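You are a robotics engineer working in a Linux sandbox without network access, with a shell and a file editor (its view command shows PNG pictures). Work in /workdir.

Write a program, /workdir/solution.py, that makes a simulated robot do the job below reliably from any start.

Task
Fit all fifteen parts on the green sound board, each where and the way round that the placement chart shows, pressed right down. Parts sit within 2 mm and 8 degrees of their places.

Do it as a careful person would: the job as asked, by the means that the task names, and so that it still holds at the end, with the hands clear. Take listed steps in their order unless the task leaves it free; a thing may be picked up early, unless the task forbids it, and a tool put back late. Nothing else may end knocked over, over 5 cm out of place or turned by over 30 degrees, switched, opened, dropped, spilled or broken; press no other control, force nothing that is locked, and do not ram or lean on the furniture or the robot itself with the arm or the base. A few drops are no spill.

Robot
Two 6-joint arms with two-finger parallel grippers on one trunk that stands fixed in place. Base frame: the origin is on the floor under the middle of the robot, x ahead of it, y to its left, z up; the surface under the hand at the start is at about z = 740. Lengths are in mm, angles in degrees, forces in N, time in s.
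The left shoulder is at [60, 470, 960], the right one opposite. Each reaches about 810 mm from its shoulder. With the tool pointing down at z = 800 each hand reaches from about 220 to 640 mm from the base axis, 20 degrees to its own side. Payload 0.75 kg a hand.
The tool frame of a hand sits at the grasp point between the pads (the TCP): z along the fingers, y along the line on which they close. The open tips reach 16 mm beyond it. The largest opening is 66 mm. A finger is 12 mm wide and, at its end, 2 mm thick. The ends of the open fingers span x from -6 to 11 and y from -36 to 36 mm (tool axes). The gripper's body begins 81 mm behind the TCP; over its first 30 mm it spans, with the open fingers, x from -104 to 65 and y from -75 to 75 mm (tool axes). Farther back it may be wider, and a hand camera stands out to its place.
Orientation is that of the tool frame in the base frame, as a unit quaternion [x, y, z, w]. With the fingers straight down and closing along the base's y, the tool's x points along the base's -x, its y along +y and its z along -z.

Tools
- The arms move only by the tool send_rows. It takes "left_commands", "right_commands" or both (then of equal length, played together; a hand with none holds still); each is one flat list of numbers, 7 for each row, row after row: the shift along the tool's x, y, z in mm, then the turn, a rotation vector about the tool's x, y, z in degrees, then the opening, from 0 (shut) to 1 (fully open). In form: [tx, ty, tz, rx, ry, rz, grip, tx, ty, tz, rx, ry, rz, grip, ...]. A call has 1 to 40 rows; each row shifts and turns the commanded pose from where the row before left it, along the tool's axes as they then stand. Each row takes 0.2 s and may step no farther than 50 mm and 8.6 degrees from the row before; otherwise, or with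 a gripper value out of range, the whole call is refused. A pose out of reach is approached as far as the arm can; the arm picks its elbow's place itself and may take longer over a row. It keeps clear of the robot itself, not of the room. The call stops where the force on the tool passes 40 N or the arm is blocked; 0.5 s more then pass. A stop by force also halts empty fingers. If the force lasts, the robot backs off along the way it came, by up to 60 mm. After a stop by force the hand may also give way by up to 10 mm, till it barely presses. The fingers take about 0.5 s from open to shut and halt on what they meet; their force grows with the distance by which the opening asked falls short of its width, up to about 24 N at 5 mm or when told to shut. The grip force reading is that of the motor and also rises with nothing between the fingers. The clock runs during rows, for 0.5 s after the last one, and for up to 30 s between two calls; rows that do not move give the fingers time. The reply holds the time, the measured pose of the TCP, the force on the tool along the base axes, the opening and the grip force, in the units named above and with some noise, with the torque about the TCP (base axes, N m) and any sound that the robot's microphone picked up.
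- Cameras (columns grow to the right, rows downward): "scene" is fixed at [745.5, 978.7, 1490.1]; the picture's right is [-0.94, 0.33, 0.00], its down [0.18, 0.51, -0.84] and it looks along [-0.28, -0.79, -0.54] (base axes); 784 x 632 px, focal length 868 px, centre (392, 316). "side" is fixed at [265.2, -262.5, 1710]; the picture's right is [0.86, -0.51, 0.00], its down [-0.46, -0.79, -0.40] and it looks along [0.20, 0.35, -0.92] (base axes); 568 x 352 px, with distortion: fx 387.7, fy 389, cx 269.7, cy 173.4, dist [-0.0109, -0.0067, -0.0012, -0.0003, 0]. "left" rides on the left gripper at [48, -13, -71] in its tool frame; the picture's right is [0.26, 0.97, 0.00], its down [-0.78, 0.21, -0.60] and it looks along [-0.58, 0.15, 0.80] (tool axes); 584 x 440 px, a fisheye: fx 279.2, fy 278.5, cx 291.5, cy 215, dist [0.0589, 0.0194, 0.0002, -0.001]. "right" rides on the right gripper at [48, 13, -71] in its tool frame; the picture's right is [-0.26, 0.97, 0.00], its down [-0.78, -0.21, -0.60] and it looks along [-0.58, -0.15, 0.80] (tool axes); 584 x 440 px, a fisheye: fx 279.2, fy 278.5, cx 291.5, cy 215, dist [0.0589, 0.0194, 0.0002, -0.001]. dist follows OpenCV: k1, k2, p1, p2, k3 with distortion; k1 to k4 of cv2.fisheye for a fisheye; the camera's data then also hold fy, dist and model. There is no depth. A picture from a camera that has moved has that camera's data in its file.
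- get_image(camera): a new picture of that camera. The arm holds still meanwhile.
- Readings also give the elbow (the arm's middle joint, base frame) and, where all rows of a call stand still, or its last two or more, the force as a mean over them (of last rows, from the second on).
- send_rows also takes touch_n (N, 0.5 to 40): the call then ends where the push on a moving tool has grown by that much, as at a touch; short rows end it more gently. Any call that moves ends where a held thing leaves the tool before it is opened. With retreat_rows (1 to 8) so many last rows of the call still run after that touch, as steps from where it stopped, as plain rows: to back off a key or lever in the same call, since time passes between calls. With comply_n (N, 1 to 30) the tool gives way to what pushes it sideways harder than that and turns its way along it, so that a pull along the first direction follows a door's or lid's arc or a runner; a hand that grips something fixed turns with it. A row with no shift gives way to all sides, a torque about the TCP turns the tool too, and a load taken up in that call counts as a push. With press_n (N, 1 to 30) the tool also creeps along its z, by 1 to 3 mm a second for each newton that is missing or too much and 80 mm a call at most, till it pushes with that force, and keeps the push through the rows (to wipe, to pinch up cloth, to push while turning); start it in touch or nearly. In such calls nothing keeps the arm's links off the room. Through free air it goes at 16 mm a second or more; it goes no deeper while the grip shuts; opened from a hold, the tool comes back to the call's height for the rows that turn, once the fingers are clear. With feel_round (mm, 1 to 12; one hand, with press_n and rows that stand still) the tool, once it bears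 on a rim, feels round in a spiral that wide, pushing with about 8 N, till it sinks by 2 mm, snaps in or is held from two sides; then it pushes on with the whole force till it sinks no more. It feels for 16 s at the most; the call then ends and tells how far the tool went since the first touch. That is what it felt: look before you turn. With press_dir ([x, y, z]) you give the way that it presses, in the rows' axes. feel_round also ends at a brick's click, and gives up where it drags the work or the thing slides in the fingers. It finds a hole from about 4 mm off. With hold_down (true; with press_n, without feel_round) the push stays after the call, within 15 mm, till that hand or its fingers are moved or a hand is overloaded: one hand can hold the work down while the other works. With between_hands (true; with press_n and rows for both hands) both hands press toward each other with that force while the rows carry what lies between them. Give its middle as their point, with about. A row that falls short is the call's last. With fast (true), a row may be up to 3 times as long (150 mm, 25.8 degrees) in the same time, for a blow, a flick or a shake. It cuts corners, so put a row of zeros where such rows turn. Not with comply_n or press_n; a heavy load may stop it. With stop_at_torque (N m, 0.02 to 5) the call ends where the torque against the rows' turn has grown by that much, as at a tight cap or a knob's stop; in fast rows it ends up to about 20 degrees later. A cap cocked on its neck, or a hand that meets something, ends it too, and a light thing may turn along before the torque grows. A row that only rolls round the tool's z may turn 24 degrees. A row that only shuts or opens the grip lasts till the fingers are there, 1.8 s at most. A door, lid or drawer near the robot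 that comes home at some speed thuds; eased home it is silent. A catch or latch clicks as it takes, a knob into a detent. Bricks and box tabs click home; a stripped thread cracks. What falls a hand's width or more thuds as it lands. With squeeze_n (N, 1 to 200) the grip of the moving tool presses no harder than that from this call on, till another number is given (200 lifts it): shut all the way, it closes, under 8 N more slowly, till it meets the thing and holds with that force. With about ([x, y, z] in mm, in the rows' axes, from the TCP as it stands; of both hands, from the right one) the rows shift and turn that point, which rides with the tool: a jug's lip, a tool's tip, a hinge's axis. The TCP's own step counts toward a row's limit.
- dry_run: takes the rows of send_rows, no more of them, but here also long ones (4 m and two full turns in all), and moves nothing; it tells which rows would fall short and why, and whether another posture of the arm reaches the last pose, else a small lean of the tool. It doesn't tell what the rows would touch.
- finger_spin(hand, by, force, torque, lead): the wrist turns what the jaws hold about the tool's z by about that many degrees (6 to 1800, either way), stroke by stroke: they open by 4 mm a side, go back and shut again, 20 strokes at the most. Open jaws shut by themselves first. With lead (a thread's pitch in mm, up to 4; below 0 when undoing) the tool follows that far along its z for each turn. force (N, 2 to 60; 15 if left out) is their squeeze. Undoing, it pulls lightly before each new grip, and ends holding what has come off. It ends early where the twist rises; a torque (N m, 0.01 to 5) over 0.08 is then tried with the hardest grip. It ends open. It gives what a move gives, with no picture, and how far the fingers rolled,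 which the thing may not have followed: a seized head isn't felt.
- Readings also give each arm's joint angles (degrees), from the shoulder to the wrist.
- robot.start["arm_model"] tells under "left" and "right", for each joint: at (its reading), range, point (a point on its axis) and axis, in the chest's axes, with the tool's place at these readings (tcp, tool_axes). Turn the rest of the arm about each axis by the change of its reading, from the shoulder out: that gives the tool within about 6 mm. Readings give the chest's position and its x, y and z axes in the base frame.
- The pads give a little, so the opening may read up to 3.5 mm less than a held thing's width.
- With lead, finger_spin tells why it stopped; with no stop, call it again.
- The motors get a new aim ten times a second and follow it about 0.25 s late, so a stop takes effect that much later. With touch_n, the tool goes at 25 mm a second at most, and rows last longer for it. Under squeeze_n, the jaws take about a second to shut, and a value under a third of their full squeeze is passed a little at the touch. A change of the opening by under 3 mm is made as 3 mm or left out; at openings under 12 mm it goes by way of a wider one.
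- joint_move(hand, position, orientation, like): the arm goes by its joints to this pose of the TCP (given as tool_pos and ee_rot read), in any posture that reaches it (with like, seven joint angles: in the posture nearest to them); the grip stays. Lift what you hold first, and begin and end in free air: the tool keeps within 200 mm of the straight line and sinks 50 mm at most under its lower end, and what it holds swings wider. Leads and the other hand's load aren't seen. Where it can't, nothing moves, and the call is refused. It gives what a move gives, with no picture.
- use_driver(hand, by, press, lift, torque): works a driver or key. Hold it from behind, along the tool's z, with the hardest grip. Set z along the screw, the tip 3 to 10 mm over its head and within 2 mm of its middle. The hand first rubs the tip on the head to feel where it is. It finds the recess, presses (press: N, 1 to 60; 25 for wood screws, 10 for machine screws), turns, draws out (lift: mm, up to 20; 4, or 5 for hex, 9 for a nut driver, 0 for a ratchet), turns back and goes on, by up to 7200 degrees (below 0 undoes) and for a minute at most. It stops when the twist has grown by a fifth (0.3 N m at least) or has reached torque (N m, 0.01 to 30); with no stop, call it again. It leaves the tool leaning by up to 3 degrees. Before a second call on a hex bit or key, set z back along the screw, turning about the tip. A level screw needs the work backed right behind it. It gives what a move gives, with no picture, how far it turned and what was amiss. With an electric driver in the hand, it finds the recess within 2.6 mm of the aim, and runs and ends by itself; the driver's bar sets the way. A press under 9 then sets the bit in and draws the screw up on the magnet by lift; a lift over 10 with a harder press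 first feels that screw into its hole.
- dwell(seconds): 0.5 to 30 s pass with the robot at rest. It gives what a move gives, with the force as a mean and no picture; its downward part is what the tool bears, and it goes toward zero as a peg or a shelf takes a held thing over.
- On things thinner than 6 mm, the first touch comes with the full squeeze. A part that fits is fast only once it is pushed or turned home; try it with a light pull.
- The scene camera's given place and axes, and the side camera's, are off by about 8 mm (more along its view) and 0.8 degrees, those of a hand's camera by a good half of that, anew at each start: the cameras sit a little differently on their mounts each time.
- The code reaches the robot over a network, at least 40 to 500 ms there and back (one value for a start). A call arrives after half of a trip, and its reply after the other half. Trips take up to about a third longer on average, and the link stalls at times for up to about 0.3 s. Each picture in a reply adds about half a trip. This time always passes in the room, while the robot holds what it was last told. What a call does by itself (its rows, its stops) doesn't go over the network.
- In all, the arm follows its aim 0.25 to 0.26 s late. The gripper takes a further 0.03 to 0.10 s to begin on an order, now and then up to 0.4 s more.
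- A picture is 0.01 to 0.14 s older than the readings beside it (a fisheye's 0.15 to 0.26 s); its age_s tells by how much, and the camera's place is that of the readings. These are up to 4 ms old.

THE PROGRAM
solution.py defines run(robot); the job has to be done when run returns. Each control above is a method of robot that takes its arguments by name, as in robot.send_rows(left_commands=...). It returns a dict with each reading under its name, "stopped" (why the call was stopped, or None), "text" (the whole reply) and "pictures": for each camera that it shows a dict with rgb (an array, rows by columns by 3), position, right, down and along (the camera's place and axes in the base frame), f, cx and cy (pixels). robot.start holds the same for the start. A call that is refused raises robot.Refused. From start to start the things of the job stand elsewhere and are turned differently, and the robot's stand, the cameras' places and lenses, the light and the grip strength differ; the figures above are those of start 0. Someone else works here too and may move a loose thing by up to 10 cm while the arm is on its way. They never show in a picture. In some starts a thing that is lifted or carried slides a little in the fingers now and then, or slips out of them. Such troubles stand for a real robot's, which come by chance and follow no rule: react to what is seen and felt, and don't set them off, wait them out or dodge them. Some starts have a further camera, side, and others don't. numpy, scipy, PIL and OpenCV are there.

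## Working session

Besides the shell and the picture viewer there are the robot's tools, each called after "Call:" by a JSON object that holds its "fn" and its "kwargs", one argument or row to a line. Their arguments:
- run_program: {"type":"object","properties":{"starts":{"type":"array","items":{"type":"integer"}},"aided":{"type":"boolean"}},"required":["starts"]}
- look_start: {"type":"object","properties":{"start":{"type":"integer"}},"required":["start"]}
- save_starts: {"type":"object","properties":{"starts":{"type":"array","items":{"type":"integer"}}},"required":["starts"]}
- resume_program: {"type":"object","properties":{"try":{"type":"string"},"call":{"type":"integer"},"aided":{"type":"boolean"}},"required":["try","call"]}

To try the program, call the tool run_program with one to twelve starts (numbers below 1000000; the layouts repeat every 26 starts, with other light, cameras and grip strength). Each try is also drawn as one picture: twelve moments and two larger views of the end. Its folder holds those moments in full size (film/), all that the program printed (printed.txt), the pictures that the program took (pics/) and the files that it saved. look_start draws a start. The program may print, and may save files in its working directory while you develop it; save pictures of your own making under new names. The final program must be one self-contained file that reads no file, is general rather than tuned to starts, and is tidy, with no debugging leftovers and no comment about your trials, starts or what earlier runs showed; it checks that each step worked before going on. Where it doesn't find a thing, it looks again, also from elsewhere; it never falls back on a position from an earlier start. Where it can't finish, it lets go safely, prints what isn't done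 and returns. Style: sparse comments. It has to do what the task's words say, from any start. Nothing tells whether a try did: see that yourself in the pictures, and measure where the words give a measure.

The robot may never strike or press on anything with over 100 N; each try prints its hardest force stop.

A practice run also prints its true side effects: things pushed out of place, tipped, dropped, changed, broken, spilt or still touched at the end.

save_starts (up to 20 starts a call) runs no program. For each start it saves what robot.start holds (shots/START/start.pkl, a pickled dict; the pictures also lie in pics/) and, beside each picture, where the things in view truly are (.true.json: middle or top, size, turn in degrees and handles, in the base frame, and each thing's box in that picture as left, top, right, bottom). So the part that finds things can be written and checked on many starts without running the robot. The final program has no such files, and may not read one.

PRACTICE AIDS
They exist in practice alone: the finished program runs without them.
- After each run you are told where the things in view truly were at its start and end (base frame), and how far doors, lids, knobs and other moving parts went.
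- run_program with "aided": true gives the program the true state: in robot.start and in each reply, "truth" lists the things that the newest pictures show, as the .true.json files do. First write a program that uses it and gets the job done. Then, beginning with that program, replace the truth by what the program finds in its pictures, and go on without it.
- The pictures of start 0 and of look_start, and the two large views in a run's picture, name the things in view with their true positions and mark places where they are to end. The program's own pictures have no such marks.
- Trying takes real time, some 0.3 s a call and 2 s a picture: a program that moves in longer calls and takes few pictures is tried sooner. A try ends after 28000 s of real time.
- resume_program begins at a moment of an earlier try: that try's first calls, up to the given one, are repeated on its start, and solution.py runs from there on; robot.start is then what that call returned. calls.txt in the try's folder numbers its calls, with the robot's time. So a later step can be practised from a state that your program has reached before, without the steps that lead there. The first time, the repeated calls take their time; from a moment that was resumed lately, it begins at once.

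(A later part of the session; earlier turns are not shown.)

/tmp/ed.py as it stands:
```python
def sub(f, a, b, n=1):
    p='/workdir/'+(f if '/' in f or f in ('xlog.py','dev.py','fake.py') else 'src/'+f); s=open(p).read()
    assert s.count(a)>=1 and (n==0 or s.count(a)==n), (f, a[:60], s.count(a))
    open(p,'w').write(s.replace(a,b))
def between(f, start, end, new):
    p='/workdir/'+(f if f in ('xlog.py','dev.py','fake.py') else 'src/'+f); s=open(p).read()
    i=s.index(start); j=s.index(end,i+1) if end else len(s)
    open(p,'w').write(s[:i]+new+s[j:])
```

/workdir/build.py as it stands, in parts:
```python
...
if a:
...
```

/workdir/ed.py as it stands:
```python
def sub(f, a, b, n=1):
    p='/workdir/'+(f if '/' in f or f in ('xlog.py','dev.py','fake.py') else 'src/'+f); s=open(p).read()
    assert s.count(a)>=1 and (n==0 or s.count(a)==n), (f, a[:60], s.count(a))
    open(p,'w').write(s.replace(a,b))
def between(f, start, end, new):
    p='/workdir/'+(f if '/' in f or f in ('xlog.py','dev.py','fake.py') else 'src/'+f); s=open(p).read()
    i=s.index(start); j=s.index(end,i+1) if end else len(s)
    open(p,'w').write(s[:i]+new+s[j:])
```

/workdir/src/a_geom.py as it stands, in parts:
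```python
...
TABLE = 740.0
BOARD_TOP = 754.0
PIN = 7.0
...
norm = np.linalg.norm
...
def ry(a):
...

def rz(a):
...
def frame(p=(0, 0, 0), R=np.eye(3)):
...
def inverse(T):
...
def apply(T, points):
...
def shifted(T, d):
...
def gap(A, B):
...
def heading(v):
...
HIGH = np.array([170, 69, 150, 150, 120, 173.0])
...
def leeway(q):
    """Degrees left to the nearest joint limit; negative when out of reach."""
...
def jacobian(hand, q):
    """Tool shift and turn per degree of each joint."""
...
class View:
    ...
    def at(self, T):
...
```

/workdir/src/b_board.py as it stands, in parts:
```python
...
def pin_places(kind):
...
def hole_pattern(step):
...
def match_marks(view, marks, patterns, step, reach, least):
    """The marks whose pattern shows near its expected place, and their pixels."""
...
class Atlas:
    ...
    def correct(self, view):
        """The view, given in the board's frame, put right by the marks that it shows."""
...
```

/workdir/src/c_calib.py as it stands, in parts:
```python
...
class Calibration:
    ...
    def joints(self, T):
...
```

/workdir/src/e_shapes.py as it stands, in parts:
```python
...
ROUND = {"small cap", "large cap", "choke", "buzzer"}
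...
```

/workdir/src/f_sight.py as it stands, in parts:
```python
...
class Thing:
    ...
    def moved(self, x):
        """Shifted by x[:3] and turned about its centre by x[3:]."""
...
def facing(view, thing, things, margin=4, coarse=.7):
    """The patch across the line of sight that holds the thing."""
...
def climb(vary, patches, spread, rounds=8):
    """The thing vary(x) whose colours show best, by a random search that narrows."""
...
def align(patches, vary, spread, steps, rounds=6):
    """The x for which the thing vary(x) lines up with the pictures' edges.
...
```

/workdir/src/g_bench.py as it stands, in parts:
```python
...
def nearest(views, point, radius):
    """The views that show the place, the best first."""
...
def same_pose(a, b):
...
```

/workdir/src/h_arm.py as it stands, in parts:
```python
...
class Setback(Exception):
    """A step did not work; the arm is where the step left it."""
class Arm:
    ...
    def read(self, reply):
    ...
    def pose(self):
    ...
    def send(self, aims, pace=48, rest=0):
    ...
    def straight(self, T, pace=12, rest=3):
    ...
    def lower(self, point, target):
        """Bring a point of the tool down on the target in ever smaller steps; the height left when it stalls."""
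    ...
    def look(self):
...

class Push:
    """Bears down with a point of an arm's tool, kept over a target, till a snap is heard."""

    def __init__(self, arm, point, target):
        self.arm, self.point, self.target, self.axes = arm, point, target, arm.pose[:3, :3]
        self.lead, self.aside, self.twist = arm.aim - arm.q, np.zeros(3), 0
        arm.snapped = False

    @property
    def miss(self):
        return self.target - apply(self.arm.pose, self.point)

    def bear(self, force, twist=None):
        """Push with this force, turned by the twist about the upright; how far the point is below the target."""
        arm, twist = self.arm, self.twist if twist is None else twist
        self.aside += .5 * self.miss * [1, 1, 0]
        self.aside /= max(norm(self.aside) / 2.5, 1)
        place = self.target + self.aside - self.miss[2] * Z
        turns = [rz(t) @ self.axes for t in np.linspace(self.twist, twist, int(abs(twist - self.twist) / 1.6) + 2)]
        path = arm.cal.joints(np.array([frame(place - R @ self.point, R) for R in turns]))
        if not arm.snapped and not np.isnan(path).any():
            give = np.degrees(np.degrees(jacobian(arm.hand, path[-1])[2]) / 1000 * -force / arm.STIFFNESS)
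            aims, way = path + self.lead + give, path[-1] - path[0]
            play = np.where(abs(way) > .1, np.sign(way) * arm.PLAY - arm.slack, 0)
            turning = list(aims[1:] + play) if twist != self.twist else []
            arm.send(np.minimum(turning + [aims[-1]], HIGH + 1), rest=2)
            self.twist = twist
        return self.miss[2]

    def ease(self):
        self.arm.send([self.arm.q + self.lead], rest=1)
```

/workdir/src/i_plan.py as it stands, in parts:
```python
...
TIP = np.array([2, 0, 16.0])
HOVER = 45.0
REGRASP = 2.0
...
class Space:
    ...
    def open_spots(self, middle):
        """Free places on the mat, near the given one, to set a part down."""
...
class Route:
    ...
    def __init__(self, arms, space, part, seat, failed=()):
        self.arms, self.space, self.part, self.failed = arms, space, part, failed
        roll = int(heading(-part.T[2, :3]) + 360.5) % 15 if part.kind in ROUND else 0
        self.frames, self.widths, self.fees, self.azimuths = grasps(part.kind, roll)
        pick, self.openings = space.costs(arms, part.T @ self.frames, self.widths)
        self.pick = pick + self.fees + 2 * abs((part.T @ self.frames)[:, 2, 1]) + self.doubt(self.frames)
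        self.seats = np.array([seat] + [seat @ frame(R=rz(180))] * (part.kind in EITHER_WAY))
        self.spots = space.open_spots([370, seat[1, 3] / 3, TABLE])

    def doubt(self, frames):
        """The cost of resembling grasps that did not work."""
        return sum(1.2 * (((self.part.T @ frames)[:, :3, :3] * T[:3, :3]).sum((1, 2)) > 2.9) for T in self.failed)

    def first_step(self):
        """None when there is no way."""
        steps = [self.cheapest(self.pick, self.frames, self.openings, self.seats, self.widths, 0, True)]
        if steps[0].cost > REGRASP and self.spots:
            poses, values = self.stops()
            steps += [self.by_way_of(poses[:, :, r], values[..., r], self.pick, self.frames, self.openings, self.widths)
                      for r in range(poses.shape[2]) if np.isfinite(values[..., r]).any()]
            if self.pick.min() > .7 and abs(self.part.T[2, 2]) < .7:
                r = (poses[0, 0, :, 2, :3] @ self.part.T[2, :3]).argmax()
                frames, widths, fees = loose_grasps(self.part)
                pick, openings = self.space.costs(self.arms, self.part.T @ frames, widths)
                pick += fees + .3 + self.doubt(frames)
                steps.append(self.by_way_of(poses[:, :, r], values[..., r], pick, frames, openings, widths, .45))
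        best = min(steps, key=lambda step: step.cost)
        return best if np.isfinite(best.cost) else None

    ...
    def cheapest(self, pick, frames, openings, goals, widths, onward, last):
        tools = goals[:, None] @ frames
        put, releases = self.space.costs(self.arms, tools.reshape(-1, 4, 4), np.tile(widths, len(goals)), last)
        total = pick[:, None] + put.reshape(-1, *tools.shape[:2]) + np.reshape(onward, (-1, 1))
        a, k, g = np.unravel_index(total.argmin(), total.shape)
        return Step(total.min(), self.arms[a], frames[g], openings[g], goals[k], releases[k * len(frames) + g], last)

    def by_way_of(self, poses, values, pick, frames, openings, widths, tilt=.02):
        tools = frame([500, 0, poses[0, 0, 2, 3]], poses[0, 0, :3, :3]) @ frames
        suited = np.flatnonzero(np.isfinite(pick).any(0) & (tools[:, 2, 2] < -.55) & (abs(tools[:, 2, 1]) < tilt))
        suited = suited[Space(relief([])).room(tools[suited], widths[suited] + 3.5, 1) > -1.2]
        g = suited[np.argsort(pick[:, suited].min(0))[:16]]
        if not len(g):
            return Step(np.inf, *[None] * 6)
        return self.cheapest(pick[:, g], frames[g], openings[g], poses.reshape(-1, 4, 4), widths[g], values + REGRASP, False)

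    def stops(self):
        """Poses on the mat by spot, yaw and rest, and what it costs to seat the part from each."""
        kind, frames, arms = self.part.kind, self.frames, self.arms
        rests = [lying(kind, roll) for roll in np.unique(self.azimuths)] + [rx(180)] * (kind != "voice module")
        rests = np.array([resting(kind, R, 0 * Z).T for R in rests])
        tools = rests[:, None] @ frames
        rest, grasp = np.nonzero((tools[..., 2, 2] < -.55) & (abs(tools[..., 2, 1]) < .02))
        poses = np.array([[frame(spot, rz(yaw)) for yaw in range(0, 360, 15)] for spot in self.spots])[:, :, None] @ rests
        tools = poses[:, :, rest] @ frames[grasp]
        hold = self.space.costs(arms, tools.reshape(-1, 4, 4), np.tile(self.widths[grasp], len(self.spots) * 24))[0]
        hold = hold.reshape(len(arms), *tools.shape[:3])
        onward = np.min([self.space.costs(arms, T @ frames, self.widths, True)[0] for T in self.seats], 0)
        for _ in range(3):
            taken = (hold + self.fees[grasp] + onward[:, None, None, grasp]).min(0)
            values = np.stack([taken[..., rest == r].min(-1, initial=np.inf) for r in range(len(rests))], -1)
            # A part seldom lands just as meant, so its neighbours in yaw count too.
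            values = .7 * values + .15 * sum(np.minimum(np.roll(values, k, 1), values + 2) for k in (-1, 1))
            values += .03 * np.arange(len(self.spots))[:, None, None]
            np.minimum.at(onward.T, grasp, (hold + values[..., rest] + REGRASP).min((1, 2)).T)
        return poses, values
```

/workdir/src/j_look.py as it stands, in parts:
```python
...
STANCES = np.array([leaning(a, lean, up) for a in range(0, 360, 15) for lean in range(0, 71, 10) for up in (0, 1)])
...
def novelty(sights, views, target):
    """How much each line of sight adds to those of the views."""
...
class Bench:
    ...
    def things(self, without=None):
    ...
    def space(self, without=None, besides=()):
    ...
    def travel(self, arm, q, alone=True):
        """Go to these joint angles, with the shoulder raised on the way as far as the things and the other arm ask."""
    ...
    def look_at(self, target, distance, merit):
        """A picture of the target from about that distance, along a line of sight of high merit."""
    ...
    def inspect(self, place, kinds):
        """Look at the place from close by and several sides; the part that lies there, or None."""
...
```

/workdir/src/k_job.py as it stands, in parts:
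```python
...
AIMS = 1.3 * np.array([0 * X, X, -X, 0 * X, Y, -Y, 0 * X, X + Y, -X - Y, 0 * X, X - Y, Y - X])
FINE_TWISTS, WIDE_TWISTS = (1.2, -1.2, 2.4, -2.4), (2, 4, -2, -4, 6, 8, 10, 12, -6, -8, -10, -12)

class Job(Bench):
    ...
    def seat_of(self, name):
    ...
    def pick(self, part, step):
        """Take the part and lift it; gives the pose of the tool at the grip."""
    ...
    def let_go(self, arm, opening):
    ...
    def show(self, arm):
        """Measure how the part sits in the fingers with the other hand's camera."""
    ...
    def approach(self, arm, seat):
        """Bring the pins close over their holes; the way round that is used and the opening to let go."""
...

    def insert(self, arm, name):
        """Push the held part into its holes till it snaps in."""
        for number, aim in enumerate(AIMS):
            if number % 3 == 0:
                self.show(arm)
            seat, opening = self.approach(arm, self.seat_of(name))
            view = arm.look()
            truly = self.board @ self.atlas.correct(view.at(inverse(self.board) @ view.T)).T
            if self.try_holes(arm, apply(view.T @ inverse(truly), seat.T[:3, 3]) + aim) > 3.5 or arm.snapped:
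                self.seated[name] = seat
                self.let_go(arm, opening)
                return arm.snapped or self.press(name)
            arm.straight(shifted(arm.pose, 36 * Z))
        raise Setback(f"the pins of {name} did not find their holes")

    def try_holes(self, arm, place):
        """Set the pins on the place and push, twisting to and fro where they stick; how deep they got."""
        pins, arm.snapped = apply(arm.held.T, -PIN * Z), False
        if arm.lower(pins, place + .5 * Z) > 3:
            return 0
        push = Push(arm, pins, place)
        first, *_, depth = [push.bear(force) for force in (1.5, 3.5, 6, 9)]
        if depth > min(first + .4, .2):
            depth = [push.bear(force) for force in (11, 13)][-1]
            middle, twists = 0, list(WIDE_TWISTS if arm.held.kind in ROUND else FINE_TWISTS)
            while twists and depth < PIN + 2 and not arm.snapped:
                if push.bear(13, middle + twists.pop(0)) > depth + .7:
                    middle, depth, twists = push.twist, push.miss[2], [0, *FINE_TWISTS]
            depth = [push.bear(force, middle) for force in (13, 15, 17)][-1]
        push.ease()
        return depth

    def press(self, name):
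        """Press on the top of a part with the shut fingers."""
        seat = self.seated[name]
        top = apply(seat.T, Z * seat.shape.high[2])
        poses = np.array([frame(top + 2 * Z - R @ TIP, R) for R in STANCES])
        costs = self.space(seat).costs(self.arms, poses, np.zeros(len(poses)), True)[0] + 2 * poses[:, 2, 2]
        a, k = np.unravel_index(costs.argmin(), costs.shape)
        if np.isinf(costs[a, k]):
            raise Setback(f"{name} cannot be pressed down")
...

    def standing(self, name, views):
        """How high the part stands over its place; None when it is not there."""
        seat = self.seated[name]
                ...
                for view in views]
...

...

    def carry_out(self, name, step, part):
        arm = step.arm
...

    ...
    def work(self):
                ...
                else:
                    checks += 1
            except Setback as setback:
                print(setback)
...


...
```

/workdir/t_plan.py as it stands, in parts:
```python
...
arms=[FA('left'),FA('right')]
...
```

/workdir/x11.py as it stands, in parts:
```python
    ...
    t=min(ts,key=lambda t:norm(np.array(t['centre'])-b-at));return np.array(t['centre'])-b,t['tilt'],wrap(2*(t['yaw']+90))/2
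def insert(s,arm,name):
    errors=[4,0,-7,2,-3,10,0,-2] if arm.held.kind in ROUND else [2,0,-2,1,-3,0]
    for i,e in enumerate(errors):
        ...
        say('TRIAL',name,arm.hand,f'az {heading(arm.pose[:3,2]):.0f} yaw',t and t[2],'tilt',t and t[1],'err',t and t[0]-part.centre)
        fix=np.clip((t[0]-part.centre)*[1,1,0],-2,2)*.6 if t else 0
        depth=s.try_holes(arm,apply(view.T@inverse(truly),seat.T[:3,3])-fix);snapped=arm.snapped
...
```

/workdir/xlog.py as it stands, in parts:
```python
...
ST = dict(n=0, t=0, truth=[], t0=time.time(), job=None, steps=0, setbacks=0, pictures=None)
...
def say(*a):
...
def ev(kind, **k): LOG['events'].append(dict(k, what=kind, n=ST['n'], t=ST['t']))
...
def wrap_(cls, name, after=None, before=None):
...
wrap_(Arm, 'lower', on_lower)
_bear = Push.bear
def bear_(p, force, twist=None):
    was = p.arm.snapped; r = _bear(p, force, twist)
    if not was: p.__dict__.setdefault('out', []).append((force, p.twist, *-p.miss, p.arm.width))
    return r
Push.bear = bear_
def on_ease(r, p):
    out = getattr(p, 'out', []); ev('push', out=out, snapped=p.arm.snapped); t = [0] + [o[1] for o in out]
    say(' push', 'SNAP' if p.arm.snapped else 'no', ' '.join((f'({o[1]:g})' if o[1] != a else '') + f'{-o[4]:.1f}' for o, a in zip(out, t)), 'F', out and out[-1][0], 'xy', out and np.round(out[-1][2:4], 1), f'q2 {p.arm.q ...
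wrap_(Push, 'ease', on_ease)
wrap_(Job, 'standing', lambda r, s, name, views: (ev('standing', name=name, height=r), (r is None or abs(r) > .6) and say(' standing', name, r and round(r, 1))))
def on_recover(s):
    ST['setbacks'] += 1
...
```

```bash
cd /workdir; export OMP_NUM_THREADS=1; mkdir -p old/c9; cp src/*.py xlog.py old/c9/; python - <<'E'
exec(open('/workdir/ed.py').read())
between('src/h_arm.py','class Push:',None,'''class Push:
    """Bears down with a point of an arm's tool, kept over a target, till a snap is heard."""

    def __init__(self, arm, point, target):
        self.arm, self.point, self.target, self.axes = arm, point, target, arm.pose[:3, :3]
        self.lead, self.aside, self.force, self.twist = arm.aim - arm.q, np.zeros(3), 1.5, 0

    @property
    def depth(self):
        return (self.target - apply(self.arm.pose, self.point))[2]

    def bear(self, twist):
        """Push, turned by the twist about the upright; whether the point sank."""
        arm, depth = self.arm, self.depth
        self.aside += .5 * (self.target - apply(arm.pose, self.point)) * [1, 1, 0]
        self.aside /= max(norm(self.aside) / 3, 1)
        place = self.target + self.aside - (depth + 1) * Z
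        turns = [rz(t) @ self.axes for t in np.linspace(self.twist, twist, int(abs(twist - self.twist) / 1.6) + 2)]
        path = arm.cal.joints(np.array([frame(place - R @ self.point, R) for R in turns]))
        if arm.snapped or np.isnan(path).any():
            return False
        give = np.degrees(np.degrees(jacobian(arm.hand, path[-1])[2]) / 1000 * (1 - self.force) / arm.STIFFNESS)
        aims, way = path + self.lead + give, path[-1] - path[0]
        play = np.where(abs(way) > .1, np.sign(way) * arm.PLAY - arm.slack, 0)
        turning = list(aims[1:] + play) if twist != self.twist else []
        if not turning or leeway(aims).min() > -1:
            arm.send(np.minimum(turning + [aims[-1]], HIGH + 1), rest=2)
            self.twist = twist
        return self.depth > depth + .5

    def sink(self, most, deepest=PIN + 2):
        """Push ever harder up to this force, but gently while the point sinks, since the soft arm would shoot aside."""
        while self.depth < deepest and not self.arm.snapped:
            if not self.bear(self.twist):
                if self.force >= most:
                    return
                self.force = min(self.force + (2 if self.force < 5 else 1), most)

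    def ease(self):
        self.arm.send([self.arm.q + self.lead], rest=1)
''')
between('src/k_job.py','    def insert(self','    def standing(','''    def insert(self, arm, name):
        """Push the held part into its holes till it snaps in."""
        depth = 0
        for number, aim in enumerate(AIMS):
            if number % 3 == 0 or depth > 2.5:
                self.show(arm)
            seat, opening = self.approach(arm, self.seat_of(name))
            view = arm.look()
            truly = self.board @ self.atlas.correct(view.at(inverse(self.board) @ view.T)).T
            place = apply(view.T @ inverse(truly), seat.T[:3, 3]) - .7 * arm.pose[:3, 2] * [1, 1, 0]
            depth = self.try_holes(arm, place + aim)
            if arm.snapped or depth > 4.5:
                self.let_go(arm, opening)
                if arm.snapped or self.press_home(seat):
                    self.seated[name] = seat
                return
            arm.straight(shifted(arm.pose, 36 * Z))
        raise Setback(f"the pins of {name} did not find their holes")

    def try_holes(self, arm, place):
        """Set the pins on the place and push, twisting to and fro where they stick; how deep they got."""
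        pins, arm.snapped = apply(arm.held.T, -PIN * Z), False
        if arm.lower(pins, place + Z) > 3:
            return 0
        push = Push(arm, pins, place)
        push.sink(1.5)
        entered = min(push.depth + .5, .3)
        push.sink(8.5)
        for number, twist in enumerate(WIDE_TWISTS if arm.held.kind in ROUND else FINE_TWISTS):
            if push.depth > 3 or number == 4 and push.depth < entered:
                break
            push.force = 8.5
            if push.bear(twist):
                push.sink(10.5)
        middle = push.twist if push.depth > 3 else 0
        for twist in (0, *FINE_TWISTS):
            if entered < push.depth < PIN + 2:
                push.bear(middle + twist)
                push.sink(14)
        push.ease()
        return push.depth

    def press_home(self, seat):
        """Press with the shut fingers on a part that stands in its holes but has not snapped; whether it did now."""
        part = self.inspect(seat.centre, [seat.kind])
        if not part:
            raise Setback(f"the {seat.kind} did not stay in its holes")
        if not same_pose(part, seat) or part.T[2, 2] < .98 or norm(part.T[:3, 3] - seat.T[:3, 3]) > 5.5:
            return False
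        top = apply(seat.T, Z * seat.shape.high[2])
        poses = np.array([frame(top + 2 * Z - R @ TIP, R) for R in STANCES])
        costs = self.space(part).costs(self.arms, poses, np.zeros(len(poses)), True)[0] + 2 * poses[:, 2, 2]
        a, k = np.unravel_index(costs.argmin(), costs.shape)
        if np.isinf(costs[a, k]):
            return False
        arm = self.arms[a]
        arm.opening, arm.snapped = 0, False
        self.travel(arm, arm.cal.joints(shifted(poses[k], HOVER * Z)))
        arm.straight(shifted(poses[k], 14 * Z))
        arm.lower(TIP, top + 4 * Z)
        push = Push(arm, TIP, top)
        push.sink(17, 3)
        push.ease()
        if arm.snapped:
            self.loose.remove(part)
        arm.straight(shifted(arm.pose, HOVER * Z))
        return arm.snapped

''')
sub('src/k_job.py','(2, 4, -2, -4, 6, 8, 10, 12, -6, -8, -10, -12)','(2, 4, -2, -4, -6, -8, -10, 6, 8, 10)')
between('src/k_job.py','    def standing(','    def carry_out(','''    def stands(self, name, views):
        """Whether the views show the part down on its place."""
        seat = self.seated[name]
        views, holes = nearest(views, seat.centre, 12)[:3], apply(inverse(self.board) @ seat.T, pin_places(seat.kind))
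        bare = [match_marks(view.at(inverse(self.board) @ view.T), holes, [hole_pattern(.15)] * 2, .15, .8, .7)[0]
                for view in views]
        patches = [facing(view, seat, self.things(seat), 8) for view in views]
        part = climb(lambda x: seat.moved([0, 0, abs(x[0]), 0, 0, 0]), patches, [3], 3)
        rise = align(patches, lambda x: part.moved([0, 0, x[0], 0, 0, 0]), [2], [.4])[0]
        return sum(map(len, bare)) < 3 and part.T[2, 3] + rise - BOARD_TOP < 2.7

    def check_board(self):
        """Look the board over and strike off the parts that are gone or stand proud; whether all was well."""
        views, middle = [], self.board[:3, 3]
        for _ in range(4):
            view = self.look_at(middle, 170, lambda sights: novelty(sights, views, middle) if views
                                else -5 * abs(sights[:, 2] + .7))
            views.append(view.at(self.board @ self.atlas.correct(view.at(inverse(self.board) @ view.T)).T))
            views[-1].slack = .2
        amiss = [name for name in self.seated if not self.stands(name, views)]
        for name in amiss:
            seat = self.seated.pop(name)
            part = self.inspect(seat.centre, [seat.kind])
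            if part and same_pose(part, seat) and norm(gap(part.T, seat.T)[:3] * [1, 1, 3]) < 4:
                self.seated[name] = seat
                self.loose.remove(part)
        return all(name in self.seated for name in amiss)

''')
sub('src/k_job.py','''                    checks += 1
''','''                    idle, checks = 0, checks + 1
''')
sub('src/i_plan.py','''        self.spots = space.open_spots([370, seat[1, 3] / 3, TABLE])

''','''        self.spots = space.open_spots([370, seat[1, 3] / 3, TABLE])
        self.risks = self.risks_of_play()

    def risks_of_play(self):
        """For each arm, seat and grasp the cost of the chance that the part sits askew in the fingers and cannot be fitted."""
        pitches = [self.frames @ frame(TIP - ry(a) @ TIP, ry(a)) for a in (-4, 4)]
        rolls = [frame(R=rz(a)) @ self.frames for a in (-12, 12) if self.part.kind in ROUND]
        tools = (shifted(self.seats, 2 * Z)[:, None] @ np.array(pitches + rolls)[:, None]).reshape(-1, 4, 4)
        costs = self.space.costs(self.arms, tools, np.resize(self.widths, len(tools)), True, 1.2)[0]
        return .45 * np.isinf(costs).reshape(len(self.arms), -1, len(self.seats), len(self.frames)).sum(1)

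''')
sub('src/i_plan.py','''self.seats, self.widths, 0, True)]''','''self.seats, self.widths, self.risks, True)]''')
sub('src/i_plan.py','''+ np.reshape(onward, (-1, 1))''','''+ onward''')
sub('src/i_plan.py','''        return self.cheapest(pick[:, g], frames[g], openings[g], poses.reshape(-1, 4, 4), widths[g], values + REGRASP, False)''',
'''        return self.cheapest(pick[:, g], frames[g], openings[g], poses.reshape(-1, 4, 4), widths[g],
                             values.reshape(-1, 1) + REGRASP, False)''')
sub('src/i_plan.py','''        onward = np.min([self.space.costs(arms, T @ frames, self.widths, True)[0] for T in self.seats], 0)
''','''        onward = np.stack([self.space.costs(arms, T @ frames, self.widths, True)[0] for T in self.seats], 1)
        onward = (onward + self.risks).min(1)
''')
between('xlog.py','_bear = Push.bear','def on_recover','''_bear = Push.bear
def bear_(p, twist):
    was = p.arm.snapped; r = _bear(p, twist)
    if not was: p.__dict__.setdefault('out', []).append((p.force, p.twist, *(apply(p.arm.pose, p.point) - p.target), p.arm.width))
    return r
Push.bear = bear_
def on_ease(r, p):
    out = getattr(p, 'out', []); ev('push', out=out, snapped=p.arm.snapped); t = [0] + [o[1] for o in out]
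    say(' push' if p.arm.held else ' PRESS', 'SNAP' if p.arm.snapped else 'no', ' '.join((f'({o[1]:g})' if o[1] != a else '') + f'{-o[4]:.1f}' for o, a in zip(out, t)), 'F', out and out[-1][0], 'xy', out and (rz(-heading(p.axes[:, 2])) @ out[-1][2:5])[:2], f'q2 {p.arm.q[1]:.0f}')
wrap_(Push, 'ease', on_ease)
wrap_(Job, 'stands', lambda r, s, name, views: (ev('stands', name=name, ok=r), r or say(' stands', name, r)))
''')
E
sed -n '/^def shifted/,/^def nudged/p' src/a_geom.py; cat t_plan.py | cut -c1-220
```

```text
def shifted(T, d):
    return frame(T[:3, 3] + d, T[:3, :3])


def nudged(T, x):
exec(open('/workdir/dev.py').read())
class FA:
    def __init__(s,h): s.hand=h;s.cal=Calibration(h)
arms=[FA('left'),FA('right')]
def layout(s):
    b=np.r_[BOARDS[s],754.];B=frame(b)
    fixed=[Thing('holder',HOLDER,B)]+[Thing('pad',PAD,frame([b[0],b[1]+d,740])) for d in (190,-190)]
    H=relief(fixed);parts=[]
    for t in truths(s):
        if t['name'] not in KIND: continue
        k=KIND[t['name']];p=np.array(t['centre']);sh=PARTS[k]
        if t['tilt']<45: R=rz(t['yaw']+90);T=frame(p-R@sh.middle,R)
        else:
            roll=90 if k in ROUND or k=='jack' else 180 if k in('terminal','amplifier') else 0
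            hd=t['yaw']+(180 if roll==90 else -90)
            if t['tilt']>108:
                hd=max((hd,hd+180),key=lambda a:H[cells(p-rz(a)@X*11)]);R=rz(hd)@ry(t['tilt']-90)@lying(k,roll);T=frame(p-R@sh.middle,R)
            else:
                R=rz(hd)@lying(k,roll);T=frame(p-R@sh.middle,R);T[2,3]=resting(k,R,np.r_[p[:2],740]).T[2,3]
        parts.append(Thing(k,sh,T))
    P=grid(*AREA,1);d=np.minimum(P[...,0]-b[0]-145,215-abs(P[...,1]-b[1]));O=np.where(d>0,765+2.2*d,740)
    d=np.minimum(P[...,1]-b[1]-385,95-abs(P[...,0]-b[0]));O=np.maximum(O,np.where(d>0,np.minimum(765+2.2*d,850),740))
    return B,fixed,parts,O.astype(np.float32)

def job(s):
    B,fixed,parts,O=layout(s)
    for p in parts:
        if O[cells(p.centre)]>741: O[norm(grid(*AREA,1)[...,:2]-p.centre[:2],axis=-1)<60]=740
    j=Job.__new__(Job);j.arms=arms;j.board=B;j.fixtures=fixed;j.loose=parts;j.unknown=[];j.seated={};j.clutter=O
    j.order,j.moves,j.failed,j.pulls,j.urgency=list(ORDER),collections.Counter(),collections.defaultdict(list),[],{}
    return j
def simulate(j,s):
    t0=time.time();j.rank();t1=time.time();out=collections.defaultdict(str);steps=0;B=j.board
    while True:
        c=j.choose()
        if not c: break
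        name,st,p=c;T=p.T@st.grasp;j.moves[name]+=1;steps+=1
        if not out[name]: out[name]=f'{st.cost:.1f}'
        out[name]+=st.arm.hand[0] if abs(st.grasp[2,1])<.01 and abs(T[2,1])<.02 else st.arm.hand[0].upper()
        q2=st.arm.cal.joints(T)[1]
        if q2>67: out[name]+=f'({q2:.0f})'
        j.loose.remove(p)
        if st.last:
            j.seated[name]=p.at(st.goal);q2=st.arm.cal.joints(st.goal@st.grasp)[1]
            if q2>65 or st.cost>1.5: out[name]+=f'[{q2:.0f},{st.cost:.1f}]'
        else: j.loose.append(p.at(st.goal))
    todo=[n for n in SLOTS if n not in j.seated]
    print(s,'LEFT' if todo else 'ok',todo and (todo,[(p.kind,(p.centre-B[:3,3]).round().tolist()) for p in j.loose]) or '',steps,f'{t1-t0:.0f}+{time.time()-t1:.0f}s',' '.join(f'{n}:{t}' if len(t)>5 or t!=t.lower() else n
for s in map(int,sys.argv[1:]): simulate(job(s),s)
```

```bash
cd /workdir; export OMP_NUM_THREADS=1; python - <<'E'
exec(open('/workdir/ed.py').read())
sub('src/i_plan.py','''        tools = (shifted(self.seats, 2 * Z)[:, None] @''','''        tools = (frame(2 * Z) @ self.seats[:, None] @''')
sub('src/i_plan.py','''        """For each arm, seat and grasp the cost of the chance that the part sits askew in the fingers and cannot be fitted."""''','''        """For each arm, seat and grasp the cost of the chance that the part sits too askew to be fitted."""''')
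E
(timeout 500 python t_plan.py 1 2 4 6 7 9 10 11 12 > /tmp/p1.txt 2>&1 &) ; timeout 200 python t_fake.py 2>&1 | tail -12 | cut -c1-200; cat /tmp/p1.txt
```

```text
the left arm stopped: lost
inspect (array([330.,  60., 746.]), ('large cap', np.float64(0.8))) 16s sim 418 calls 172 pics 37
survey ({}, 3) 31s sim 418 calls 172 pics 37
carry_out ('C1', 'left', np.float64(4.0), False) 3s sim 458 calls 192 pics 38
carry_out ('C1', 'right', np.float64(2.0), False) 2s sim 502 calls 213 pics 39
   [fake] snap large cap [38.7 37.9  1.9] -2 1.7
carry_out ('C1', 'left', np.float64(0.0), True) 17s sim 568 calls 240 pics 44
test: laying it aside
carry_out ('T1', 'right', np.float64(1.8), True) 10s sim 632 calls 265 pics 48
   [fake] snap transformer [ 37.6 -33.7   0.5] 0 2.9
carry_out ('T1', 'right', np.float64(0.4), True) 12s sim 703 calls 293 pics 53
survey ({}, 5) 17s sim 733 calls 302 pics 61
1 ok  26 24+22s VR1:5.6Rr T1 L1 C1 U1:4.6rlr C2 U2 K1 C3 BZ1 C4 J2:6.5lllr J1 J3:6.8rllr C5
2 ok  33 34+57s T1 BZ1:3.1R[65,3.1] C1:4.0lrl U1:4.6rll C2:4.3rlr U2 L1 K1 C3:4.4Lr C4:4.6Lr J2:6.8llrl J1 J3:7.4lrlr C5 VR1
```

```bash
cd /workdir; export OMP_NUM_THREADS=1; sleep 120; cat /tmp/p1.txt | cut -c1-250; python - <<'E'
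s=open('x11.py').read()
s=s.replace("def insert(s,arm,name):\n","_ins=Job.insert;_sink=Push.sink\ndef sink(p,most,deepest=PIN+2):\n    if p.arm.held and ST['start'] in (46,32): deepest=4.6\n    _sink(p,most,deepest)\nPush.sink=sink\n_b2=Push.bear\nPush.bear=lambda p,t: False if p.arm.held and ST['start'] in (46,32) and p.depth>4.6 else _b2(p,t)\ndef insert(s,arm,name):\n    if ST['start'] in (46,32): return _ins(s,arm,name)\n")
s=s.replace("fix=np.clip((t[0]-part.centre)*[1,1,0],-2,2)*.6 if t else 0","fix=.7*arm.pose[:3,2]*[1,1,0]").replace("[4,0,-7,2,-3,10,0,-2]","[4,0,-6,2,-3,0,-2]")
open('x12.py','w').write(s)
E
python build.py "dict(steps=6,setbacks=2,verbose=0,minutes=13,firsts={35:['BZ1','C3'],36:['BZ1','L1'],38:['L1','BZ1'],44:['BZ1','C3'],46:['C4','BZ1','K1','U2'],32:['U2','BZ1','T1','L1']})" stored.py x12.py
```

```text
1 ok  26 24+22s VR1:5.6Rr T1 L1 C1 U1:4.6rlr C2 U2 K1 C3 BZ1 C4 J2:6.5lllr J1 J3:6.8rllr C5
2 ok  33 34+57s T1 BZ1:3.1R[65,3.1] C1:4.0lrl U1:4.6rll C2:4.3rlr U2 L1 K1 C3:4.4Lr C4:4.6Lr J2:6.8llrl J1 J3:7.4lrlr C5 VR1
4 ok  27 32+34s J2:10.3R(68)rlr J3:4.6rlr T1 L1 BZ1 C1 U1:4.6rlr C2 U2 K1 C3 C4:3.7Rr J1 C5:4.2Rr VR1
6 ok  26 28+27s J1 T1 L1 C1 U1:4.6rlr C2 U2 K1 C3 BZ1 C4:3.6Rr J2:4.5llr J3:7.8rllr C5 VR1:3.2Rr
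7 ok  28 31+25s T1 L1 C5:5.5Rr C1 U1:5.5rrr C2 U2 K1:3.1Lr C3 BZ1 C4 J2:4.9rlr J1:3.7Rr J3:7.3lrlr VR1
```

Call:
{"fn": "run_program", "kwargs": {
  "starts": [35,36,38,44,46,32],
  "aided": true
}}

```text
start 35: the program ran to its end; ended at 728 s after 326 calls; force stops 0; side effects: none; picture: runs/037_start35/film.png
truly, at the start (base frame, mm): buzzer middle [485.0, 136.0, 749.0], turned 47.0 degrees; power jack middle [727.0, -270.0, 745.0], turned 6.0 degrees; relay middle [377.0, 10.0, 748.0], turned 45.0 degrees; terminal block middle [537.0, 161.0, 746.0], turned 140.0 degrees; terminal block middle [451.0, -216.0, 746.0], turned 81.0 degrees; film capacitor middle [440.0, -26.0, 744.0], turned 100.0 degrees; choke coil middle [570.0, -444.0, 747.0], turned -26.0 degrees; volume control middle [578.0, 0.0, 748.0], turned 147.0 degrees; audio transformer middle [633.0, -423.0, 749.0], turned -97.0 degrees; small capacitor middle [587.0, -240.0, 746.0], turned 95.0 degrees; small capacitor middle [417.0, -344.0, 746.0], turned -62.0 degrees; voice module middle [638.0, -335.0, 762.0], turned -90.0 degrees; large capacitor middle [434.0, -166.0, 749.0], turned -9.0 degrees; large capacitor middle [695.0, -385.0, 749.0], turned -84.0 degrees; amplifier module middle [385.0, -66.0, 747.0], turned 30.0 degrees; white parts tray middle [572.0, -310.0, 746.0], turned -90.0 degrees
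truly, at the end (base frame, mm): buzzer middle [568.0, -154.0, 756.0], turned -90.0 degrees; power jack middle [727.0, -270.0, 745.0], turned 6.0 degrees; relay middle [377.0, 10.0, 748.0], turned 45.0 degrees; terminal block middle [537.0, 161.0, 746.0], turned 140.0 degrees; terminal block middle [451.0, -216.0, 746.0], turned 81.0 degrees; film capacitor middle [440.0, -26.0, 744.0], turned 100.0 degrees; choke coil middle [570.0, -444.0, 747.0], turned -26.0 degrees; volume control middle [578.0, 0.0, 748.0], turned 147.0 degrees; audio transformer middle [633.0, -423.0, 749.0], turned -97.0 degrees; small capacitor middle [587.0, -240.0, 746.0], turned 95.0 degrees; small capacitor middle [417.0, -344.0, 746.0], turned -62.0 degrees; voice module middle [638.0, -335.0, 762.0], turned -90.0 degrees; large capacitor middle [434.0, -166.0, 749.0], turned -9.0 degrees; large capacitor middle [695.0, -385.0, 749.0], turned -84.0 degrees; amplifier module middle [385.0, -66.0, 747.0], turned 30.0 degrees; white parts tray middle [572.0, -310.0, 746.0], turned -90.0 degrees
seated 1 steps 2 setbacks 0 15 min

start 36: the program ran to its end; ended at 688 s after 354 calls; force stops 0; side effects: none; picture: runs/037_start36/film.png
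truly, at the start (base frame, mm): buzzer middle [393.0, -17.0, 749.0], turned 73.0 degrees; power jack middle [593.0, -150.0, 745.0], turned -88.0 degrees; relay middle [356.0, 280.0, 748.0], turned 145.0 degrees; terminal block middle [644.0, 223.0, 749.0], turned 179.0 degrees; terminal block middle [658.0, -118.0, 746.0], turned -113.0 degrees; film capacitor middle [294.0, -272.0, 744.0], turned 32.0 degrees; choke coil middle [303.0, -150.0, 747.0], turned 175.0 degrees; volume control middle [461.0, 267.0, 747.0], turned -176.0 degrees; audio transformer middle [671.0, -307.0, 749.0], turned -86.0 degrees; small capacitor middle [427.0, 151.0, 746.0], turned -59.0 degrees; small capacitor middle [344.0, -72.0, 746.0], turned -122.0 degrees; voice module middle [592.0, -253.0, 762.0], turned -91.0 degrees; large capacitor middle [337.0, 42.0, 749.0], turned -66.0 degrees; large capacitor middle [625.0, 40.0, 749.0], turned -38.0 degrees; amplifier module middle [621.0, -46.0, 747.0], turned -45.0 degrees; white parts tray middle [527.0, -227.0, 746.0], turned -91.0 degrees
truly, at the end (base frame, mm): buzzer middle [388.0, -13.0, 749.0], turned -16.0 degrees; power jack middle [593.0, -150.0, 745.0], turned -88.0 degrees; relay middle [356.0, 280.0, 748.0], turned 145.0 degrees; terminal block middle [644.0, 223.0, 749.0], turned 179.0 degrees; terminal block middle [658.0, -118.0, 746.0], turned -113.0 degrees; film capacitor middle [294.0, -272.0, 744.0], turned 32.0 degrees; choke coil middle [303.0, -150.0, 747.0], turned 175.0 degrees; volume control middle [461.0, 267.0, 747.0], turned -176.0 degrees; audio transformer middle [671.0, -307.0, 749.0], turned -86.0 degrees; small capacitor middle [427.0, 151.0, 746.0], turned -59.0 degrees; small capacitor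 middle [344.0, -72.0, 746.0], turned -122.0 degrees; voice module middle [592.0, -253.0, 762.0], turned -91.0 degrees; large capacitor middle [337.0, 42.0, 749.0], turned -66.0 degrees; large capacitor middle [625.0, 40.0, 749.0], turned -38.0 degrees; amplifier module middle [621.0, -46.0, 747.0], turned -45.0 degrees; pink parts tray middle [554.0, 164.0, 746.0], turned -90.0 degrees
seated 0 steps 4 setbacks 0 15 min

start 38: the program ran to its end; ended at 627 s after 307 calls; force stops 0; side effects: none; picture: runs/037_start38/film.png
truly, at the start (base frame, mm): buzzer middle [579.0, 270.0, 749.0], turned -122.0 degrees; power jack middle [387.0, -6.0, 745.0], turned 90.0 degrees; relay middle [521.0, 301.0, 748.0], turned -137.0 degrees; terminal block middle [642.0, 185.0, 746.0], turned -6.0 degrees; terminal block middle [639.0, 282.0, 746.0], turned 114.0 degrees; film capacitor middle [548.0, -317.0, 744.0], turned 157.0 degrees; choke coil middle [404.0, -241.0, 747.0], turned 15.0 degrees; volume control middle [459.0, 294.0, 747.0], turned -146.0 degrees; audio transformer middle [383.0, -105.0, 749.0], turned -175.0 degrees; small capacitor middle [403.0, 108.0, 746.0], turned -45.0 degrees; small capacitor middle [432.0, 56.0, 746.0], turned 71.0 degrees; voice module middle [597.0, -226.0, 762.0], turned -88.0 degrees; large capacitor middle [637.0, 92.0, 749.0], turned -5.0 degrees; large capacitor middle [647.0, -322.0, 749.0], turned -123.0 degrees; amplifier module middle [617.0, 10.0, 748.0], turned 140.0 degrees; minus key middle [456.0, 400.0, 755.0], turned -109.0 degrees
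truly, at the end (base frame, mm): buzzer middle [579.0, 270.0, 749.0], turned -122.0 degrees; power jack middle [387.0, -6.0, 745.0], turned 90.0 degrees; relay middle [521.0, 301.0, 748.0], turned -137.0 degrees; terminal block middle [642.0, 185.0, 746.0], turned -6.0 degrees; terminal block middle [639.0, 282.0, 746.0], turned 114.0 degrees; film capacitor middle [548.0, -317.0, 744.0], turned 157.0 degrees; choke coil middle [308.0, 15.0, 748.0], turned -173.0 degrees; volume control middle [459.0, 294.0, 747.0], turned -146.0 degrees; audio transformer middle [383.0, -105.0, 749.0], turned -175.0 degrees; small capacitor middle [403.0, 108.0, 746.0], turned -45.0 degrees; small capacitor middle [432.0, 56.0, 746.0], turned 71.0 degrees; voice module middle [597.0, -226.0, 762.0], turned -88.0 degrees; large capacitor middle [637.0, 92.0, 749.0], turned -5.0 degrees; large capacitor middle [647.0, -322.0, 749.0], turned -123.0 degrees; amplifier module middle [617.0, 10.0, 748.0], turned 140.0 degrees; pink parts tray middle [522.0, 170.0, 746.0], turned -90.0 degrees
seated 0 steps 4 setbacks 0 13 min

start 44: the program ran to its end; ended at 816 s after 396 calls; force stops 1, the hardest at 40 N; side effects: none; picture: runs/037_start44/film.png
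truly, at the start (base frame, mm): buzzer middle [365.0, 11.0, 749.0], turned -167.0 degrees; power jack middle [403.0, -60.0, 745.0], turned 66.0 degrees; relay middle [576.0, 275.0, 748.0], turned -30.0 degrees; terminal block middle [438.0, 303.0, 746.0], turned 62.0 degrees; terminal block middle [384.0, 169.0, 746.0], turned 64.0 degrees; film capacitor middle [587.0, -139.0, 744.0], turned -166.0 degrees; choke coil middle [706.0, -225.0, 747.0], turned -120.0 degrees; volume control middle [262.0, 157.0, 747.0], turned -92.0 degrees; audio transformer middle [647.0, -311.0, 749.0], turned 125.0 degrees; small capacitor middle [395.0, -106.0, 746.0], turned -180.0 degrees; small capacitor middle [472.0, -135.0, 746.0], turned 4.0 degrees; voice module middle [588.0, -235.0, 762.0], turned -90.0 degrees; large capacitor middle [614.0, -57.0, 749.0], turned 0.0 degrees; large capacitor middle [307.0, -41.0, 749.0], turned -77.0 degrees; amplifier module middle [507.0, -319.0, 747.0], turned -44.0 degrees; white parts tray middle [522.0, -210.0, 746.0], turned -90.0 degrees
truly, at the end (base frame, mm): buzzer middle [367.0, 28.0, 748.0], turned -169.0 degrees; power jack middle [403.0, -60.0, 745.0], turned 66.0 degrees; relay middle [576.0, 275.0, 748.0], turned -30.0 degrees; terminal block middle [438.0, 303.0, 746.0], turned 62.0 degrees; terminal block middle [384.0, 169.0, 746.0], turned 64.0 degrees; film capacitor middle [587.0, -139.0, 744.0], turned -166.0 degrees; choke coil middle [706.0, -225.0, 747.0], turned -120.0 degrees; volume control middle [262.0, 157.0, 747.0], turned -92.0 degrees; audio transformer middle [647.0, -311.0, 749.0], turned 125.0 degrees; small capacitor middle [395.0, -106.0, 746.0], turned -180.0 degrees; small capacitor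 middle [472.0, -135.0, 746.0], turned 4.0 degrees; voice module middle [588.0, -235.0, 762.0], turned -90.0 degrees; large capacitor middle [614.0, -57.0, 749.0], turned 0.0 degrees; large capacitor middle [307.0, -41.0, 749.0], turned -77.0 degrees; amplifier module middle [507.0, -319.0, 747.0], turned -44.0 degrees; pink parts tray middle [522.0, 170.0, 746.0], turned -90.0 degrees
seated 0 steps 3 setbacks 0 16 min

start 46: the program ran to its end; ended at 641 s after 356 calls; force stops 0; side effects: none; picture: runs/037_start46/film.png
truly, at the start (base frame, mm): buzzer middle [640.0, -119.0, 749.0], turned -121.0 degrees; power jack middle [644.0, -290.0, 745.0], turned -19.0 degrees; relay middle [351.0, -96.0, 748.0], turned -155.0 degrees; terminal block middle [494.0, 166.0, 746.0], turned 102.0 degrees; terminal block middle [283.0, -17.0, 746.0], turned -116.0 degrees; film capacitor middle [423.0, -215.0, 744.0], turned -21.0 degrees; choke coil middle [531.0, -241.0, 747.0], turned -41.0 degrees; volume control middle [367.0, -159.0, 747.0], turned 157.0 degrees; audio transformer middle [503.0, -427.0, 749.0], turned -22.0 degrees; small capacitor middle [372.0, 128.0, 746.0], turned -76.0 degrees; small capacitor middle [651.0, -81.0, 746.0], turned 168.0 degrees; voice module middle [588.0, -335.0, 762.0], turned -90.0 degrees; large capacitor middle [376.0, -22.0, 749.0], turned 60.0 degrees; large capacitor middle [658.0, -183.0, 749.0], turned -111.0 degrees; amplifier module middle [346.0, -241.0, 747.0], turned -111.0 degrees; minus key middle [456.0, 300.0, 755.0], turned -109.0 degrees
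truly, at the end (base frame, mm): buzzer middle [518.0, -155.0, 756.0], turned -90.0 degrees; power jack middle [644.0, -290.0, 745.0], turned -19.0 degrees; relay middle [351.0, -96.0, 748.0], turned -155.0 degrees; terminal block middle [494.0, 166.0, 746.0], turned 102.0 degrees; terminal block middle [278.0, -15.0, 746.0], turned -117.0 degrees; film capacitor middle [423.0, -215.0, 744.0], turned -21.0 degrees; choke coil middle [531.0, -241.0, 747.0], turned -41.0 degrees; volume control middle [367.0, -159.0, 747.0], turned 157.0 degrees; audio transformer middle [503.0, -427.0, 749.0], turned -22.0 degrees; small capacitor middle [518.0, -188.0, 761.0], turned -90.0 degrees; small capacitor middle [651.0, -81.0, 746.0], turned 168.0 degrees; voice module middle [588.0, -335.0, 762.0], turned -90.0 degrees; large capacitor middle [376.0, -22.0, 749.0], turned 60.0 degrees; large capacitor middle [658.0, -183.0, 749.0], turned -111.0 degrees; amplifier module middle [346.0, -241.0, 747.0], turned -111.0 degrees; white parts tray middle [522.0, -310.0, 746.0], turned -90.0 degrees
seated 2 steps 6 setbacks 0 13 min

start 32: the program ran to its end; ended at 545 s after 262 calls; force stops 0; side effects: none; picture: runs/037_start32/film.png
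truly, at the start (base frame, mm): buzzer middle [343.0, 9.0, 749.0], turned -16.0 degrees; power jack middle [335.0, -205.0, 745.0], turned 176.0 degrees; relay middle [384.0, -32.0, 748.0], turned 169.0 degrees; terminal block middle [627.0, -110.0, 746.0], turned 140.0 degrees; terminal block middle [329.0, -29.0, 746.0], turned 5.0 degrees; film capacitor middle [457.0, -421.0, 744.0], turned 144.0 degrees; choke coil middle [599.0, -417.0, 747.0], turned 23.0 degrees; volume control middle [617.0, -212.0, 747.0], turned -169.0 degrees; audio transformer middle [393.0, -251.0, 749.0], turned -103.0 degrees; small capacitor middle [435.0, -111.0, 746.0], turned -72.0 degrees; small capacitor middle [314.0, -164.0, 746.0], turned -3.0 degrees; voice module middle [588.0, -335.0, 762.0], turned -90.0 degrees; large capacitor middle [551.0, 181.0, 749.0], turned -123.0 degrees; large capacitor middle [551.0, -415.0, 749.0], turned -94.0 degrees; amplifier module middle [392.0, -155.0, 747.0], turned 24.0 degrees; white parts tray middle [522.0, -310.0, 746.0], turned -90.0 degrees
truly, at the end (base frame, mm): buzzer middle [518.0, -154.0, 756.0], turned 90.0 degrees; power jack middle [475.0, -51.0, 757.0], turned -90.0 degrees; relay middle [384.0, -32.0, 748.0], turned 169.0 degrees; terminal block middle [627.0, -110.0, 746.0], turned 140.0 degrees; terminal block middle [329.0, -29.0, 746.0], turned 5.0 degrees; film capacitor middle [457.0, -421.0, 744.0], turned 144.0 degrees; choke coil middle [518.0, -87.0, 759.0], turned -90.0 degrees; volume control middle [617.0, -212.0, 747.0], turned -169.0 degrees; audio transformer middle [335.0, -272.0, 749.0], turned -107.0 degrees; small capacitor middle [435.0, -111.0, 746.0], turned -72.0 degrees; small capacitor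 middle [314.0, -164.0, 746.0], turned -3.0 degrees; voice module middle [562.0, -188.0, 764.0], turned -90.0 degrees; large capacitor middle [551.0, 181.0, 749.0], turned -123.0 degrees; large capacitor middle [551.0, -415.0, 749.0], turned -94.0 degrees; amplifier module middle [392.0, -155.0, 747.0], turned 24.0 degrees; pink parts tray middle [522.0, 70.0, 746.0], turned -90.0 degrees
seated 4 steps 6 setbacks 2 11 min
```

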